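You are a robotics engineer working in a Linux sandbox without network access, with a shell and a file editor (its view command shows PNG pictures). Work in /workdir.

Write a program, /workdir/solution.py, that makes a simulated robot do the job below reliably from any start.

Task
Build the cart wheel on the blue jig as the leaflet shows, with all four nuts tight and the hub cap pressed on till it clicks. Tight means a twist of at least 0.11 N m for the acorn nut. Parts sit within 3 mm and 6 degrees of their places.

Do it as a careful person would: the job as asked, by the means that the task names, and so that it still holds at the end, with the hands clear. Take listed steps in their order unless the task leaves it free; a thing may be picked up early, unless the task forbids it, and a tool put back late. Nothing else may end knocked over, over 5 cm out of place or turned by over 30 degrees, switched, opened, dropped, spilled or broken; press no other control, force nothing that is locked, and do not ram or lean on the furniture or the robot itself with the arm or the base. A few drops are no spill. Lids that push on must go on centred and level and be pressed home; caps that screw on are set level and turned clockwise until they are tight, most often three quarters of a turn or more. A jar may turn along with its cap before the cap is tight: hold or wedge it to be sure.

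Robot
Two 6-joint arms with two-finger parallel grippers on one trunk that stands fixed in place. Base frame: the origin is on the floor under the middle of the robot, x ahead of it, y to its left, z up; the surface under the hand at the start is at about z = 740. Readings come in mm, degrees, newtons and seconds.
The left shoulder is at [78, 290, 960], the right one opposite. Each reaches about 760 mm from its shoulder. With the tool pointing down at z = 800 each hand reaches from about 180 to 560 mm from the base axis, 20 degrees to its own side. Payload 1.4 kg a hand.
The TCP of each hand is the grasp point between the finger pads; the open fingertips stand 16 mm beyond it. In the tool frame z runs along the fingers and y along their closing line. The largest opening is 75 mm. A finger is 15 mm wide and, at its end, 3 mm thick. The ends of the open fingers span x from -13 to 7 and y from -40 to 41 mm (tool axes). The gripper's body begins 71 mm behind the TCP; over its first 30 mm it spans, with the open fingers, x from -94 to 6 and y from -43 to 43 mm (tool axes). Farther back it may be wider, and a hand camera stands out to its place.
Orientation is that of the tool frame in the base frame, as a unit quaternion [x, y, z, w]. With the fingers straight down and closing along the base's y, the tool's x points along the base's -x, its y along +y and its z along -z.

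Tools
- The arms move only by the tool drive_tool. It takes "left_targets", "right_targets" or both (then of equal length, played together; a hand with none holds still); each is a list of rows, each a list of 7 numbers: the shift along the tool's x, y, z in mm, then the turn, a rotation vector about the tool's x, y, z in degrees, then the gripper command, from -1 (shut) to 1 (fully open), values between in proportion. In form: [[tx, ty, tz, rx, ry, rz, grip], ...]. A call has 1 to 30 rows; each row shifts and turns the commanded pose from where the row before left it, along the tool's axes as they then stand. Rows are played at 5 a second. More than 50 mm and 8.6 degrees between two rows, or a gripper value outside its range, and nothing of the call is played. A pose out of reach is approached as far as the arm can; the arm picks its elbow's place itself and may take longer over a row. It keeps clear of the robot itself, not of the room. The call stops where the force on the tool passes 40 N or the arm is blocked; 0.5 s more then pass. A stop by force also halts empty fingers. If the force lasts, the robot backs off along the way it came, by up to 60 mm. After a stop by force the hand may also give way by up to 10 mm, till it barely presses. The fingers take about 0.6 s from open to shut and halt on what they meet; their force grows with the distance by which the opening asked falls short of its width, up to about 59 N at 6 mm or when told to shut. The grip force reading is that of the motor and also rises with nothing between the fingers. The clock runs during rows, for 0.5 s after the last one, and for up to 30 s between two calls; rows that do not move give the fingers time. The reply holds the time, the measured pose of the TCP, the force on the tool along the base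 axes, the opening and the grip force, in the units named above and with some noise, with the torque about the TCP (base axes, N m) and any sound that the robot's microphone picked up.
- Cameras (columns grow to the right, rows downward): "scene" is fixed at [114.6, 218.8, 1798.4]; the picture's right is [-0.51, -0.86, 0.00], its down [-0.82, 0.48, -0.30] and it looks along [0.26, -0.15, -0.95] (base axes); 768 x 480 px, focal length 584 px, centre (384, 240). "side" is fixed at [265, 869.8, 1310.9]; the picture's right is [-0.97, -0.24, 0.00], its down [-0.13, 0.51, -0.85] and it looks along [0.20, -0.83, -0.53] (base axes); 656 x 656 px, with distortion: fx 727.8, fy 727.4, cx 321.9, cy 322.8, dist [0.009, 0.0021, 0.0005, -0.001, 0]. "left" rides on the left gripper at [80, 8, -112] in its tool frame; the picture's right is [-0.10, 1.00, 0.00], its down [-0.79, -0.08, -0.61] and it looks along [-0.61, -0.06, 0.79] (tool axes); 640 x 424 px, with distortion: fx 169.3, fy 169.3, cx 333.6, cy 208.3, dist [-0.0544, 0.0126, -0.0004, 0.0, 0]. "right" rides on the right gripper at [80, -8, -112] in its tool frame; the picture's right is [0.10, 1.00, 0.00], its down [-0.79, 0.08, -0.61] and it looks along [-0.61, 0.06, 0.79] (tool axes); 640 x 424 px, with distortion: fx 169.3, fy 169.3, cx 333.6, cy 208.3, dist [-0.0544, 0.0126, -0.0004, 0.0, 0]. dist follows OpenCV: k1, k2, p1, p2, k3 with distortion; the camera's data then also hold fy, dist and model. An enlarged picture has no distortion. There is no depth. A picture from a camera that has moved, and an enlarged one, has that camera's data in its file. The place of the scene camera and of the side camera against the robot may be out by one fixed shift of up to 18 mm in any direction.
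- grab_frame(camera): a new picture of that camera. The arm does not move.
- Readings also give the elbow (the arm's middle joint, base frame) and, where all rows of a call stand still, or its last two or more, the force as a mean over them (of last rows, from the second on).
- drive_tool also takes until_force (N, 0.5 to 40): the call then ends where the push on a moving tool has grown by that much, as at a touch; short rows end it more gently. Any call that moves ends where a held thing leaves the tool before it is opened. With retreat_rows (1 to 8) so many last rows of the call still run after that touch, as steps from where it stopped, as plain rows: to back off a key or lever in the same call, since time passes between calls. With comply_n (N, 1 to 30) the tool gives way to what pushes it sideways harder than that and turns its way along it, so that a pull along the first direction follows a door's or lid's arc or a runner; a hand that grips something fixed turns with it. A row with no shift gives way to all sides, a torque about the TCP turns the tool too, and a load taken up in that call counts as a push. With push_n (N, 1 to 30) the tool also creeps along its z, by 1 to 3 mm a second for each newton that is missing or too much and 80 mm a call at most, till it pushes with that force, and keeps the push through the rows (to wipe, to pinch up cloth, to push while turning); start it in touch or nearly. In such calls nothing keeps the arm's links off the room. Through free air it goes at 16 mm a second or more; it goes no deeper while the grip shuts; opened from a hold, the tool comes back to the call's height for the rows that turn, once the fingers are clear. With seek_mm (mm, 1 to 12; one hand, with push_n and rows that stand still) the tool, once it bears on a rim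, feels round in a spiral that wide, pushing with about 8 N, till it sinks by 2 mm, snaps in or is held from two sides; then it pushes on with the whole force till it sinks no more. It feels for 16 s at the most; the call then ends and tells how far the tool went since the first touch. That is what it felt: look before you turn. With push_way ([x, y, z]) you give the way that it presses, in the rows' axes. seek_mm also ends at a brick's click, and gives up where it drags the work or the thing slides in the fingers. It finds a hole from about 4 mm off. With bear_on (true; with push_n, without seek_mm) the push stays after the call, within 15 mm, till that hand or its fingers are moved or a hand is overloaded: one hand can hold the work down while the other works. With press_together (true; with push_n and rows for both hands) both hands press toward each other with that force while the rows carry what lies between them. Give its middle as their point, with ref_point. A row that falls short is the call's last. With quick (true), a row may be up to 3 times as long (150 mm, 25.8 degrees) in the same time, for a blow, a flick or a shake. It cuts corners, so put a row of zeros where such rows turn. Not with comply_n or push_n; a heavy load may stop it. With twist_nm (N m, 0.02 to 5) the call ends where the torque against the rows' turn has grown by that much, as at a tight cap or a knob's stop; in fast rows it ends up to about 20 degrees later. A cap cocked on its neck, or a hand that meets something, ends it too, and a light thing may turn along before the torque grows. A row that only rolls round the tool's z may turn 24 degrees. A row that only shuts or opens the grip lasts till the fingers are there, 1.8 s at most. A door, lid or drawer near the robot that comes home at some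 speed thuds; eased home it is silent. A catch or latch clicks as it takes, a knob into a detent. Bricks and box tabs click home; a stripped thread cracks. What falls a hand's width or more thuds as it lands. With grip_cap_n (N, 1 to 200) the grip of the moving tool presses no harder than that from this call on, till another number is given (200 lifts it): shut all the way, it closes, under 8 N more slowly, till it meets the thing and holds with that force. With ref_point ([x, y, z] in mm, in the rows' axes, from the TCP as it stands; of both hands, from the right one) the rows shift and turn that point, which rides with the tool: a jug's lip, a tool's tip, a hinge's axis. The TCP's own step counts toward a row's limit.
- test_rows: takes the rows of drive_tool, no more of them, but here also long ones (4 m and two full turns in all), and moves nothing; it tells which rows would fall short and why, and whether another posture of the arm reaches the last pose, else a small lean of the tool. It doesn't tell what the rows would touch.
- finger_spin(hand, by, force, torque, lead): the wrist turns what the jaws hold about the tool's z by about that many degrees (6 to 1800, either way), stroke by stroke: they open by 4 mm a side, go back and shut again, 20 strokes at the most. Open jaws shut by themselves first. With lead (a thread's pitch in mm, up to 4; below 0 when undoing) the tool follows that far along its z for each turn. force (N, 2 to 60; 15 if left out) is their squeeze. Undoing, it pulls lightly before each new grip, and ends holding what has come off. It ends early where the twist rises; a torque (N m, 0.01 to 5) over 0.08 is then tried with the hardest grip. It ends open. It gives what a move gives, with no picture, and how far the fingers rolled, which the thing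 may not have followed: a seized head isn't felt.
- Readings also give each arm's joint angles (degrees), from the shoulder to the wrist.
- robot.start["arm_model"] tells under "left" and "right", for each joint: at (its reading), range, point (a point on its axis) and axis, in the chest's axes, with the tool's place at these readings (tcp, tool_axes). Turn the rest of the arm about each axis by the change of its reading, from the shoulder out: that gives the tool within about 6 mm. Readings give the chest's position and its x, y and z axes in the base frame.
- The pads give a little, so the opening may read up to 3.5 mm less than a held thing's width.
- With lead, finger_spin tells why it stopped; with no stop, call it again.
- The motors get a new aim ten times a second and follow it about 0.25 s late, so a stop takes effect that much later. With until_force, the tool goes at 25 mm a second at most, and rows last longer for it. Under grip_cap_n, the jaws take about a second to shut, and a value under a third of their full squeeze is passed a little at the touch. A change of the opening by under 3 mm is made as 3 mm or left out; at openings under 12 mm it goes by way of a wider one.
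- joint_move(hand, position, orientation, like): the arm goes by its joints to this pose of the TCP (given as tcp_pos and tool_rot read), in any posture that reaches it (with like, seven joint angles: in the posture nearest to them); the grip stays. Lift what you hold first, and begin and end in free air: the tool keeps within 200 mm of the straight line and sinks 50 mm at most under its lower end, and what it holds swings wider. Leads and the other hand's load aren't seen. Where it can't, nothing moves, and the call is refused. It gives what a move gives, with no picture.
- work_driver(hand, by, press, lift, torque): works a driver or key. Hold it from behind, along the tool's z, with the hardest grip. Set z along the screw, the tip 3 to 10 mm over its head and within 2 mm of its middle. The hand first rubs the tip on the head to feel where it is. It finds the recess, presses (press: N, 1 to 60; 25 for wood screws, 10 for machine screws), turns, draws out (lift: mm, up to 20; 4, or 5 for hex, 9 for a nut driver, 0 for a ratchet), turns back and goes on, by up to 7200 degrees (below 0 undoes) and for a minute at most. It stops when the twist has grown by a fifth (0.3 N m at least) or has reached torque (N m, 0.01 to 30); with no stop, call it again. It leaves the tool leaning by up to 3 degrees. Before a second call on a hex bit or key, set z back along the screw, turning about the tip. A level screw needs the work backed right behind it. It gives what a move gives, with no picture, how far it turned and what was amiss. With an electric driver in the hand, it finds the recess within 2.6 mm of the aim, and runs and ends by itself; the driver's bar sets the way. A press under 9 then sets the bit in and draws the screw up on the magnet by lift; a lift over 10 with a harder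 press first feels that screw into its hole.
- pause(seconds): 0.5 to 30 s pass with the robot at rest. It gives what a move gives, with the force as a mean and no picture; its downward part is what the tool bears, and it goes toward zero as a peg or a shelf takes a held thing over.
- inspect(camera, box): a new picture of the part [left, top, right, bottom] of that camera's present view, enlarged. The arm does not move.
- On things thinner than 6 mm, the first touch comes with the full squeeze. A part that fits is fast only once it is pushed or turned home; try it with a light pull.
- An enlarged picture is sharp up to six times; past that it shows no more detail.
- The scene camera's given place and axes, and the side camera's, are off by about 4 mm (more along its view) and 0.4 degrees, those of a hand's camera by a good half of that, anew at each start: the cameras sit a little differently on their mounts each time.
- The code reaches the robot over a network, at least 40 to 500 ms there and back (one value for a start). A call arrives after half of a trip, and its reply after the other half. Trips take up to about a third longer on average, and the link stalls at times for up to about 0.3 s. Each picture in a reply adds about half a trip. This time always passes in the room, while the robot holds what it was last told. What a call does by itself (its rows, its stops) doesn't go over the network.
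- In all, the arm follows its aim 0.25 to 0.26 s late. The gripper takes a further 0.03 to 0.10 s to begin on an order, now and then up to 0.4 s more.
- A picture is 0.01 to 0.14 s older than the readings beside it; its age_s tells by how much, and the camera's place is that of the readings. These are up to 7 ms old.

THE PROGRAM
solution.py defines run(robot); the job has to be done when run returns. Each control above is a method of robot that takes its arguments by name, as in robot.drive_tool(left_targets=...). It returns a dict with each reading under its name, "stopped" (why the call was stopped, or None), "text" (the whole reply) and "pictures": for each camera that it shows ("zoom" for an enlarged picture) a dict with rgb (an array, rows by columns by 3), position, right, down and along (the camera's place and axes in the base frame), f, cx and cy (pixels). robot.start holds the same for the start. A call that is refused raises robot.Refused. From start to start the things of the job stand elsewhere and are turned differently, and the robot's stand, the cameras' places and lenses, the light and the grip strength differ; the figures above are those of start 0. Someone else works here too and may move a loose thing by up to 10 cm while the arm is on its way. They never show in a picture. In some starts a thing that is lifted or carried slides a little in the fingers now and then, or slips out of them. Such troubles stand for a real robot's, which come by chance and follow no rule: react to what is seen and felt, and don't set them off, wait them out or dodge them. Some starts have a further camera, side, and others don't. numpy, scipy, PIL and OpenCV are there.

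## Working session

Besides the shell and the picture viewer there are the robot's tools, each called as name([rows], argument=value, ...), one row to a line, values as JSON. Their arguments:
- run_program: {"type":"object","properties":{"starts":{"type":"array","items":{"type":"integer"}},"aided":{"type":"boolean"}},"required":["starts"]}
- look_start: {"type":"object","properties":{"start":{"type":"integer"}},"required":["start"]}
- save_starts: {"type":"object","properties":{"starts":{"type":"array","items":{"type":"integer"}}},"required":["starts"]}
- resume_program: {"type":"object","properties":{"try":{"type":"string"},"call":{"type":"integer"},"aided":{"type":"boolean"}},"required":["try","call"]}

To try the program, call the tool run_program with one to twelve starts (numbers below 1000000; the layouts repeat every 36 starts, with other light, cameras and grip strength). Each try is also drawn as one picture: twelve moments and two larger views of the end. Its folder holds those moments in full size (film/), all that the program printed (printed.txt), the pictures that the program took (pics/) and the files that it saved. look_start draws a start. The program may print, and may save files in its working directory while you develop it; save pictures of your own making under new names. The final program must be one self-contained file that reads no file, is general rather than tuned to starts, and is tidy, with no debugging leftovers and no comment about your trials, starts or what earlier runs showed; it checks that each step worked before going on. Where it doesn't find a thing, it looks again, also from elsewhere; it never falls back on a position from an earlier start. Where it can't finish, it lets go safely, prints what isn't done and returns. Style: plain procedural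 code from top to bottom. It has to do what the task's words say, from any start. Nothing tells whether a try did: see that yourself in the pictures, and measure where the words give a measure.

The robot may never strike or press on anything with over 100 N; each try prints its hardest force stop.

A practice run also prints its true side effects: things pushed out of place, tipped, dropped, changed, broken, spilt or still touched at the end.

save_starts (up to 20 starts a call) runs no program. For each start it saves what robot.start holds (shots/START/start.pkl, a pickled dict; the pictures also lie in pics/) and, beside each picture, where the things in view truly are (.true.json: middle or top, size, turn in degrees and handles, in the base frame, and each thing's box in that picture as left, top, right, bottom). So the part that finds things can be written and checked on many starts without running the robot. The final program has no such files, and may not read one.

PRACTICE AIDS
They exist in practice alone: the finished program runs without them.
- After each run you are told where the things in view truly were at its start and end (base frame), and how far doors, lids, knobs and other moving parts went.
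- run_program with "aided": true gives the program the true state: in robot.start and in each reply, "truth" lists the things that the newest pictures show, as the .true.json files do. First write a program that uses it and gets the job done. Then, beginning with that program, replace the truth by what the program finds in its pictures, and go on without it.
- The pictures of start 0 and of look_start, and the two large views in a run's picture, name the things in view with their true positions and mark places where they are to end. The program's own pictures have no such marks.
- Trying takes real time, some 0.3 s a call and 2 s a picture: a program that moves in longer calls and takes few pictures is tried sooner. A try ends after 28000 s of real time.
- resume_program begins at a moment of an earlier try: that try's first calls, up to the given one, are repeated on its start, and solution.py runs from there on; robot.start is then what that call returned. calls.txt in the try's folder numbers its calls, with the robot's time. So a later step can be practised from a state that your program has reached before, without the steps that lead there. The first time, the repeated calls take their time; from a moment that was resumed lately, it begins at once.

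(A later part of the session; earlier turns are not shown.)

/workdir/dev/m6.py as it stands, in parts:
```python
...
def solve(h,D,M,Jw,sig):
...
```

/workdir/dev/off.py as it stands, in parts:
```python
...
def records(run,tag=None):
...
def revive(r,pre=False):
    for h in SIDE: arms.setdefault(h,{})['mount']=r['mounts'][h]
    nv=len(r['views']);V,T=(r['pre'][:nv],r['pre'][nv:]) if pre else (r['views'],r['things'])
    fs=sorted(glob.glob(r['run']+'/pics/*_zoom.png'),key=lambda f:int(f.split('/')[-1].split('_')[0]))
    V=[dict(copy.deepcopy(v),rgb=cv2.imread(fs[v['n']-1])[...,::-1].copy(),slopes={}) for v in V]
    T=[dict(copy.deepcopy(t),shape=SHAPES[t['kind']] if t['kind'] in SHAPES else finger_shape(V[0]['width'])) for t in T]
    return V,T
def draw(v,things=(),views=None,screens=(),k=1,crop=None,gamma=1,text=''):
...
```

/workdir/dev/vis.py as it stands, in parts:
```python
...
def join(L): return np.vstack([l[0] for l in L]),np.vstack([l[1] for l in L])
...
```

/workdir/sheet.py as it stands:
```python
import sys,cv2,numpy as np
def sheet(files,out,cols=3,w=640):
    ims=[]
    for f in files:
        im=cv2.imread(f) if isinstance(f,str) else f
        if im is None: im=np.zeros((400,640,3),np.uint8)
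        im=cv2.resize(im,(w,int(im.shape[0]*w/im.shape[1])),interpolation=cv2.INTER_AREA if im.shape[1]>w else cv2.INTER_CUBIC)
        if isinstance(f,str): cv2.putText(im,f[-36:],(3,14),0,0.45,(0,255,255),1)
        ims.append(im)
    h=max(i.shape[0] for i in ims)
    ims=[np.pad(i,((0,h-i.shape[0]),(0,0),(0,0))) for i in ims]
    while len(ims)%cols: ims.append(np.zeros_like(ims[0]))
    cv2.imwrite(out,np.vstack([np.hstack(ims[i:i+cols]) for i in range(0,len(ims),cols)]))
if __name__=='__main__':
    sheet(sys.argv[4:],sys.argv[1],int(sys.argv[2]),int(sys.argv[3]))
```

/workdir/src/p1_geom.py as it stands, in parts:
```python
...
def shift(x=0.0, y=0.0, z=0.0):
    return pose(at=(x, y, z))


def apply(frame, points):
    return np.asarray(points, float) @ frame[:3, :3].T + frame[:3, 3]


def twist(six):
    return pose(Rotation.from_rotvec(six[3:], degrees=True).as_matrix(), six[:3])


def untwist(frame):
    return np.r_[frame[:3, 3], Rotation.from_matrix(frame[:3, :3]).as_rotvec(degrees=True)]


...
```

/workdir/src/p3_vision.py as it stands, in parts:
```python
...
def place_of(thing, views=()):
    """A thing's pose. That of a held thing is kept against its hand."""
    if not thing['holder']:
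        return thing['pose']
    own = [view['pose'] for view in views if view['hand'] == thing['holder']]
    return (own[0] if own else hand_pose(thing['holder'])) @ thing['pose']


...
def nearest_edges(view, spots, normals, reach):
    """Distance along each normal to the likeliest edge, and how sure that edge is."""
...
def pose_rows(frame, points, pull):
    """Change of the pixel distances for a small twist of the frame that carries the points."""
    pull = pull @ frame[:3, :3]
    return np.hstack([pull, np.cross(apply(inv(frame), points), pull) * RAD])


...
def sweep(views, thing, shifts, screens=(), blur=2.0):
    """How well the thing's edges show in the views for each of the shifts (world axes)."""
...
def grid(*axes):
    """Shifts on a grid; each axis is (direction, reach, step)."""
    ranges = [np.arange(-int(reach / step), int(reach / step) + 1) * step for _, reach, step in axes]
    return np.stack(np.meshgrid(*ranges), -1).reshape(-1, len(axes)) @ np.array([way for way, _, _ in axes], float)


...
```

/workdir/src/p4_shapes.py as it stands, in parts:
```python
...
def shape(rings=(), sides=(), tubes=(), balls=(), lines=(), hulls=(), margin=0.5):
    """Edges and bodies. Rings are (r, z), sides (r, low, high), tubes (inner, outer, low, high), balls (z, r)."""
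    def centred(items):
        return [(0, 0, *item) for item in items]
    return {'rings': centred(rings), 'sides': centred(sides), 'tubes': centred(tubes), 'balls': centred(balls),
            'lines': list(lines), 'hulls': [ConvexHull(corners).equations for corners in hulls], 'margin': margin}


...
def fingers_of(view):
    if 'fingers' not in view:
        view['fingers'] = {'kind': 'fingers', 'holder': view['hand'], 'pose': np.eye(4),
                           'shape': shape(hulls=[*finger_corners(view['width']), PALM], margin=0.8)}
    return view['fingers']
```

View /workdir/v/a.png

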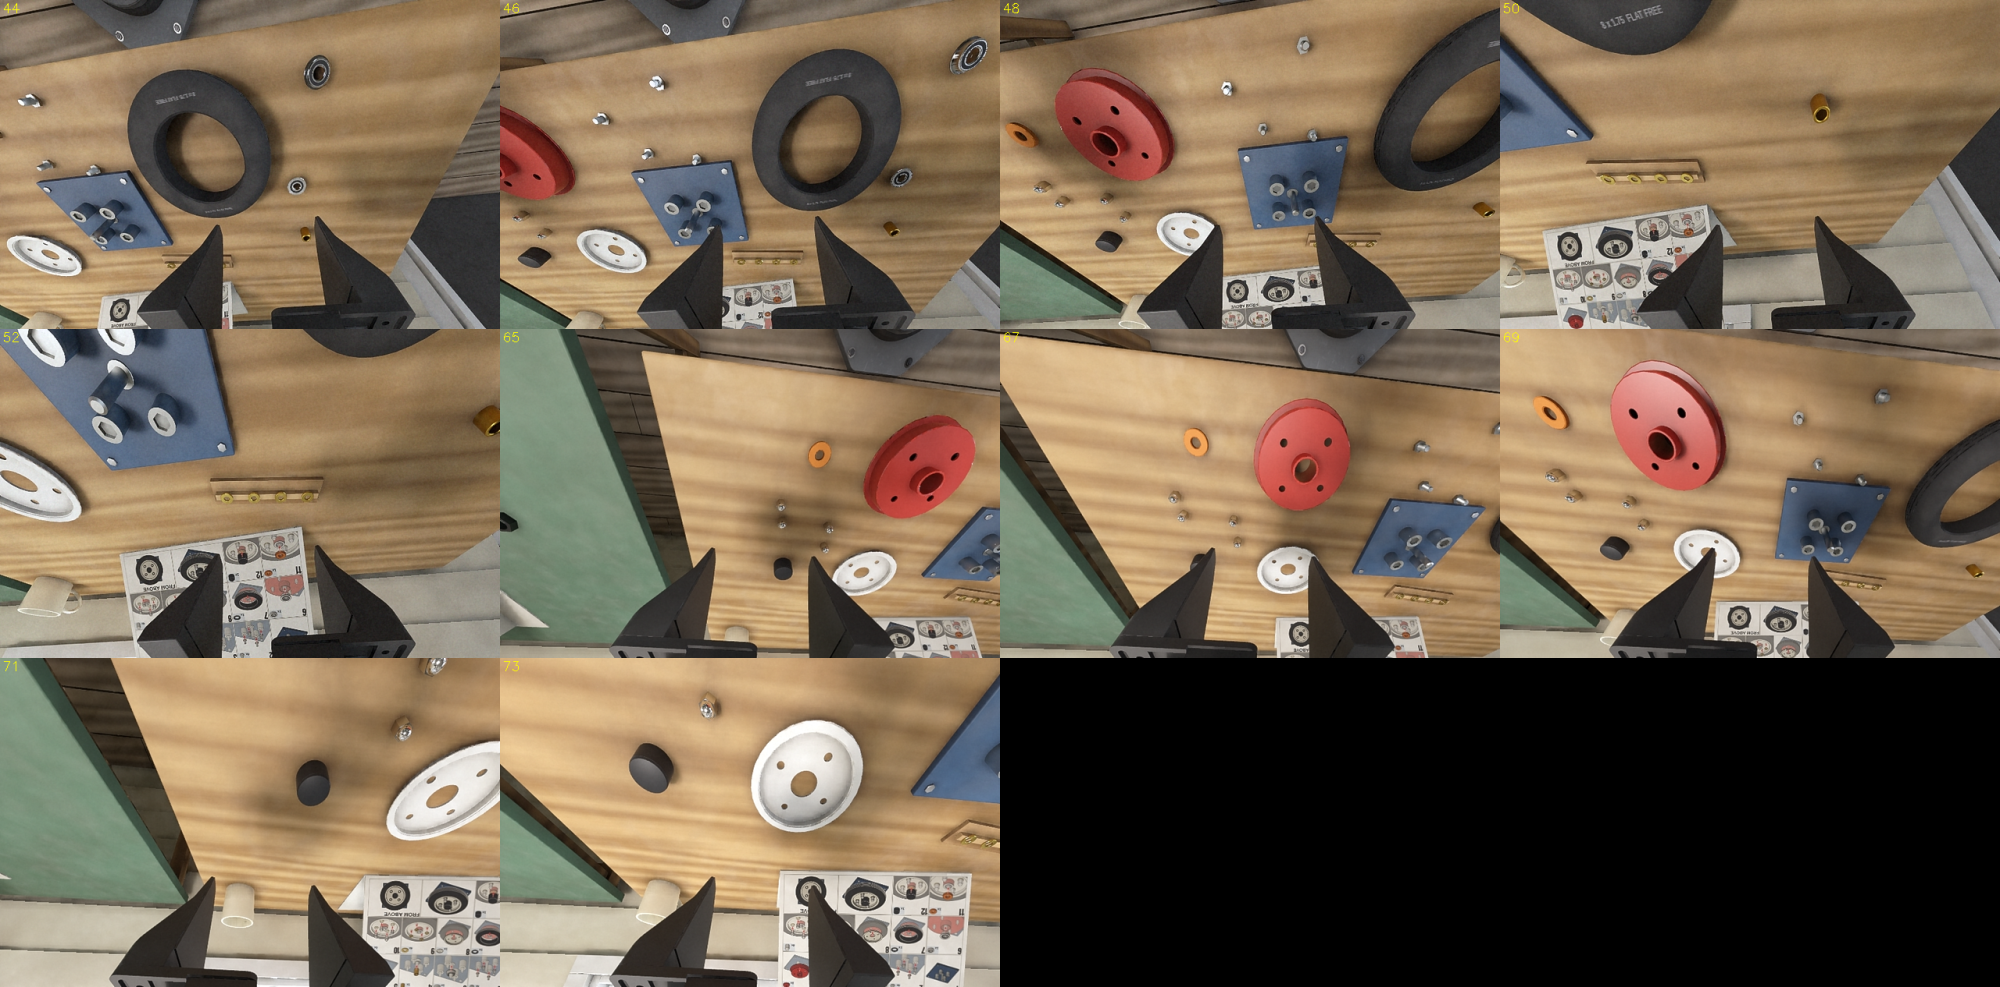

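View /workdir/v/b.png

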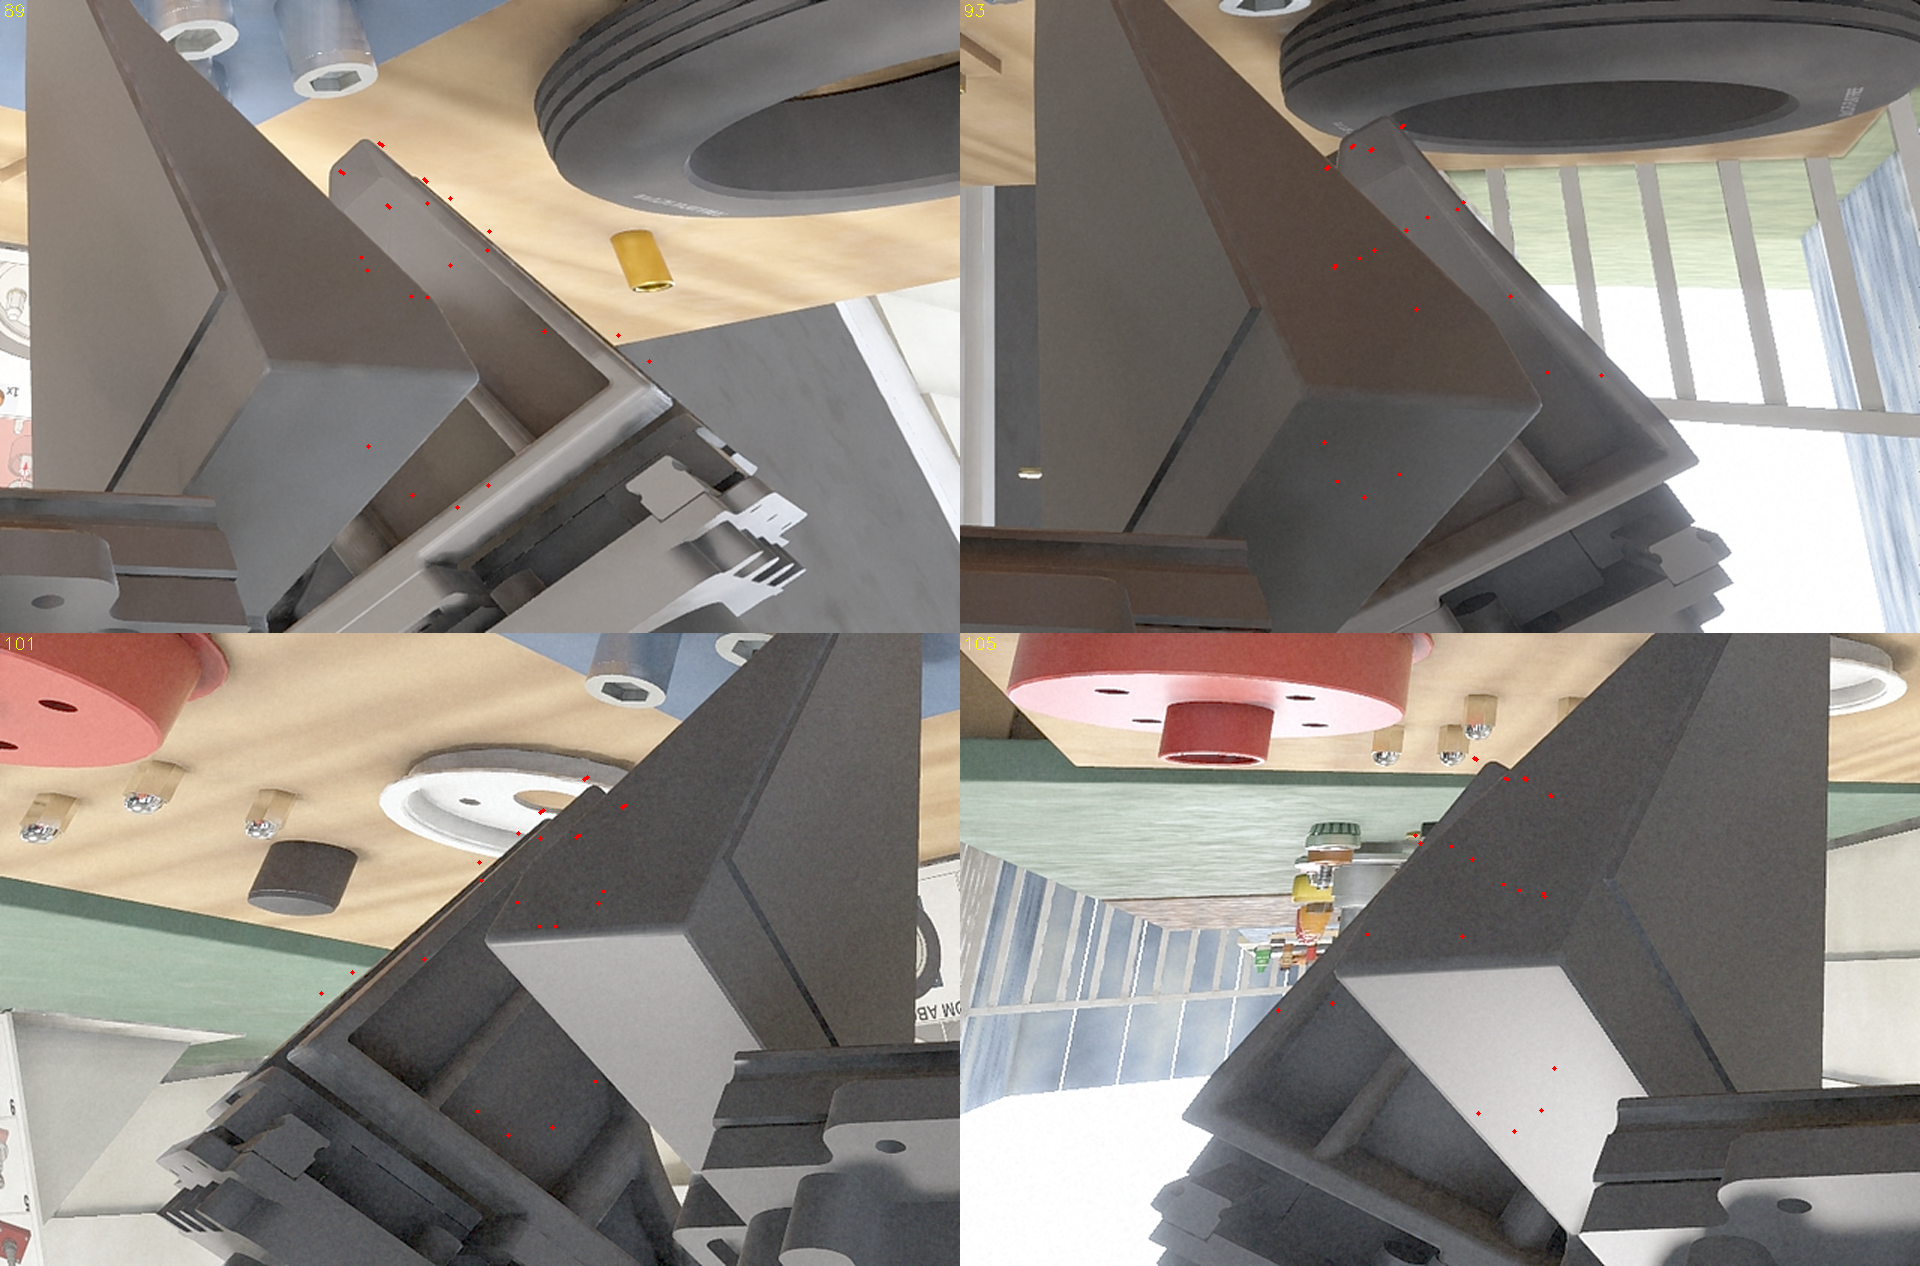

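```bash
cd /workdir; cat > dev/dims.py <<'E'
def fitdims(make,P,sig,cases,reaches=(14,10,6,4,3,2,2),show=True):
    """cases: (views, thing, spread, screens)"""
    keys=[k for k in P if sig.get(k,sig['*'])>0];P=dict(P);P0=dict(P);n=len(keys)
    start=[c[1]['pose'].copy() for c in cases]
    for reach in reaches:
        S=make(P);dS=[make({**P,k:P[k]+1e-5}) for k in keys];R=[];
        for ci,(views,t,spread,screens) in enumerate(cases):
            t['shape']=S
            for v in views:
                sc=list(screens)+([fingers_of(u) for u in views] if t['kind']!='fingers' else [])
                pts,spots,nor=visible_edges(v,t,views,sc)
                if not len(pts): continue
                eye=eye_of(v);pl=place_of(t,views);le=apply(inv(pl),eye[:3,3]);sp=7*norm(le)/v['f'];allp=outline(S,le,sp)[0]
                idx=norm(apply(inv(pl),pts)[:,None]-allp[None],axis=2).argmin(1)
                seen=apply(inv(eye),pts);pull=(np.c_[nor,-(nor*seen[:,:2]).sum(1)/seen[:,2]]*v['f']/seen[:,2:])@eye[:3,:3].T
                J=np.zeros((len(pts),n+6*len(cases)))
                for j,s in enumerate(dS):
                    o=outline(s,le,sp)[0]
                    if o.shape==allp.shape: J[:,j]=(((o-allp)[idx]/1e-5)@pl[:3,:3].T*pull).sum(1)
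                J[:,n+6*ci:n+6*ci+6]=pose_rows(pl,pts,pull);R.append((J,*nearest_edges(v,spots,nor,reach)))
        J,d,w=(np.concatenate(c) for c in zip(*R))
        firm=np.r_[[sig.get(k,sig['*']) for k in keys],np.concatenate([np.maximum(c[2],1e-3) for c in cases])]**-2.
        back=np.r_[[P0[k]-P[k] for k in keys],-np.concatenate([untwist(inv(s)@c[1]['pose']) for s,c in zip(start,cases)])]
        x=np.zeros(len(firm));b=max(reach/3,.8)
        for _ in range(6):
            W=.3*w/(1+((d-J@x)/b)**2)**2/b**2;H=J.T@(J*W[:,None])+np.diag(firm);x=np.linalg.solve(H,J.T@(W*d)+firm*back)
        for k,dx in zip(keys,x): P[k]+=dx
        for ci,c in enumerate(cases): c[1]['pose']=c[1]['pose']@twist(x[n+6*ci:n+6*ci+6])
    sd=np.sqrt(np.diag(inv(H)))
    if show: print(' '.join(f'{k}={P[k]:.2f}({s:.2f})' for k,s in zip(keys,sd)),'match %.2f'%(w*(abs(d-J@x)<1.3)).mean())
    for c in cases: c[1]['shape']=make(P)
    return P
E
cat > dev/m9.py <<'E'
exec(open('dev/off.py').read());exec(open('dev/dims.py').read())
def mk(P,w):
    A,Ao,B,K,F,C=[np.array(p,float) for p in ([P['ax'],0,P['az']],[P['ox'],P['oy'],P['az']],[P['bx'],P['by'],P['bz']],[P['kx'],P['ky'],P['kz']],[P['fx'],P['fy'],-22],[P['cx'],P['cy'],-8])]
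    L=[(Ao,K),(K,F),(A,B),(B,C),(A,Ao)]
    return shape(lines=[tuple((p+[0,w/2,0])*[1,s,1] for p in l) for l in L for s in (1,-1)])
P=dict(ax=6.2,az=14.4,ox=6,oy=2.2,bx=-5.2,by=0,bz=15.7,kx=3,ky=7.5,kz=-5.5,fx=-3,fy=20,cx=-30,cy=0)
cases=[];info=[]
for s in (3,13,8):
    R=records(f'011_start{s}','fingers')
    for k in (0,4):
        V=[revive(r)[0][0] for r in R[k:k+2]];M=R[k]['mounts'][V[0]['hand']]
        for v in V: v['pose']=M@inv(R[0]['mounts']['left'])*0+np.eye(4);v['M']=M
        info.append(V)
eye_of=lambda v:v['M']
# two widths share one pose: handle by shifting the shape per view
_o=outline
import types
cs=[]
for V in info:
    t=dict(kind='fingers',holder=None,pose=np.eye(4),shape=mk(P,V[0]['width']))
    best=None
    sh=grid(((1,0,0),6,.3),((0,1,0),6,.3),((0,0,1),6,1.5));tot=0
    for v in V: t['shape']=mk(P,v['width']);tot=tot+sweep([v],t,sh,blur=2.5)
    t['pose']=shift(*sh[tot.argmax()]);print(sh[tot.argmax()],tot.max());cs.append((V,t,[2,2,2,.2,.2,.2],[]))
_ve=visible_edges;CUR=[75]
def widen(S,w): return dict(S,lines=[tuple(p+[0,np.sign(p[1])*(w-75)/2,0] for p in l) for l in S['lines']])
def outline(S,eye,sp): return _o(widen(S,CUR[0]),eye,sp)
def visible_edges(v,*a,**k): CUR[0]=v['width'];return _ve(v,*a,**k)
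P=fitdims(lambda P:mk(P,75),P,{'*':4,'by':.3,'cy':.5},cs,reaches=(20,14,10,6,4,3,2,2))
for c in cs: print(untwist(c[1]['pose']))
sheet([draw(v,[c[1]],k=1.5,gamma=.6) for c in cs[:2] for v in c[0]],'v/a.png',2,800)
E
python dev/m9.py
```

```text
[0.3 0.9 1.5] 1.843910871233259
[-0.3 -2.7 -1.5] 1.9714285714285715
[ 0.9 -1.5  0. ] 1.7553825378417969
[-1.8 -0.3 -1.5] 1.9803431919642858
[ 0.3 -1.5  0. ] 1.8308014460972377
[ 4.8  1.2 -4.5] 1.9388078962053572
ax=3.44(0.78) az=16.93(0.79) ox=4.60(0.75) oy=2.45(0.11) bx=-7.57(0.82) by=-0.04(0.08) bz=16.44(0.86) kx=4.34(0.76) ky=7.56(0.13) kz=-10.24(0.86) fx=4.67(0.81) fy=12.16(0.47) cx=-28.56(1.15) cy=0.35(0.11) match 0.97
[ 0.49  1.07  1.13 -0.1   0.09 -0.05]
[-0.32 -2.91 -1.76 -0.01  0.    0.04]
[ 1.09 -1.15 -0.49 -0.17 -0.04  0.25]
[-1.2  -0.5  -2.27  0.03 -0.09 -0.17]
[ 0.56 -1.51 -0.15  0.   -0.02 -0.03]
[ 4.55  1.08 -3.76  0.06  0.05 -0.06]
```

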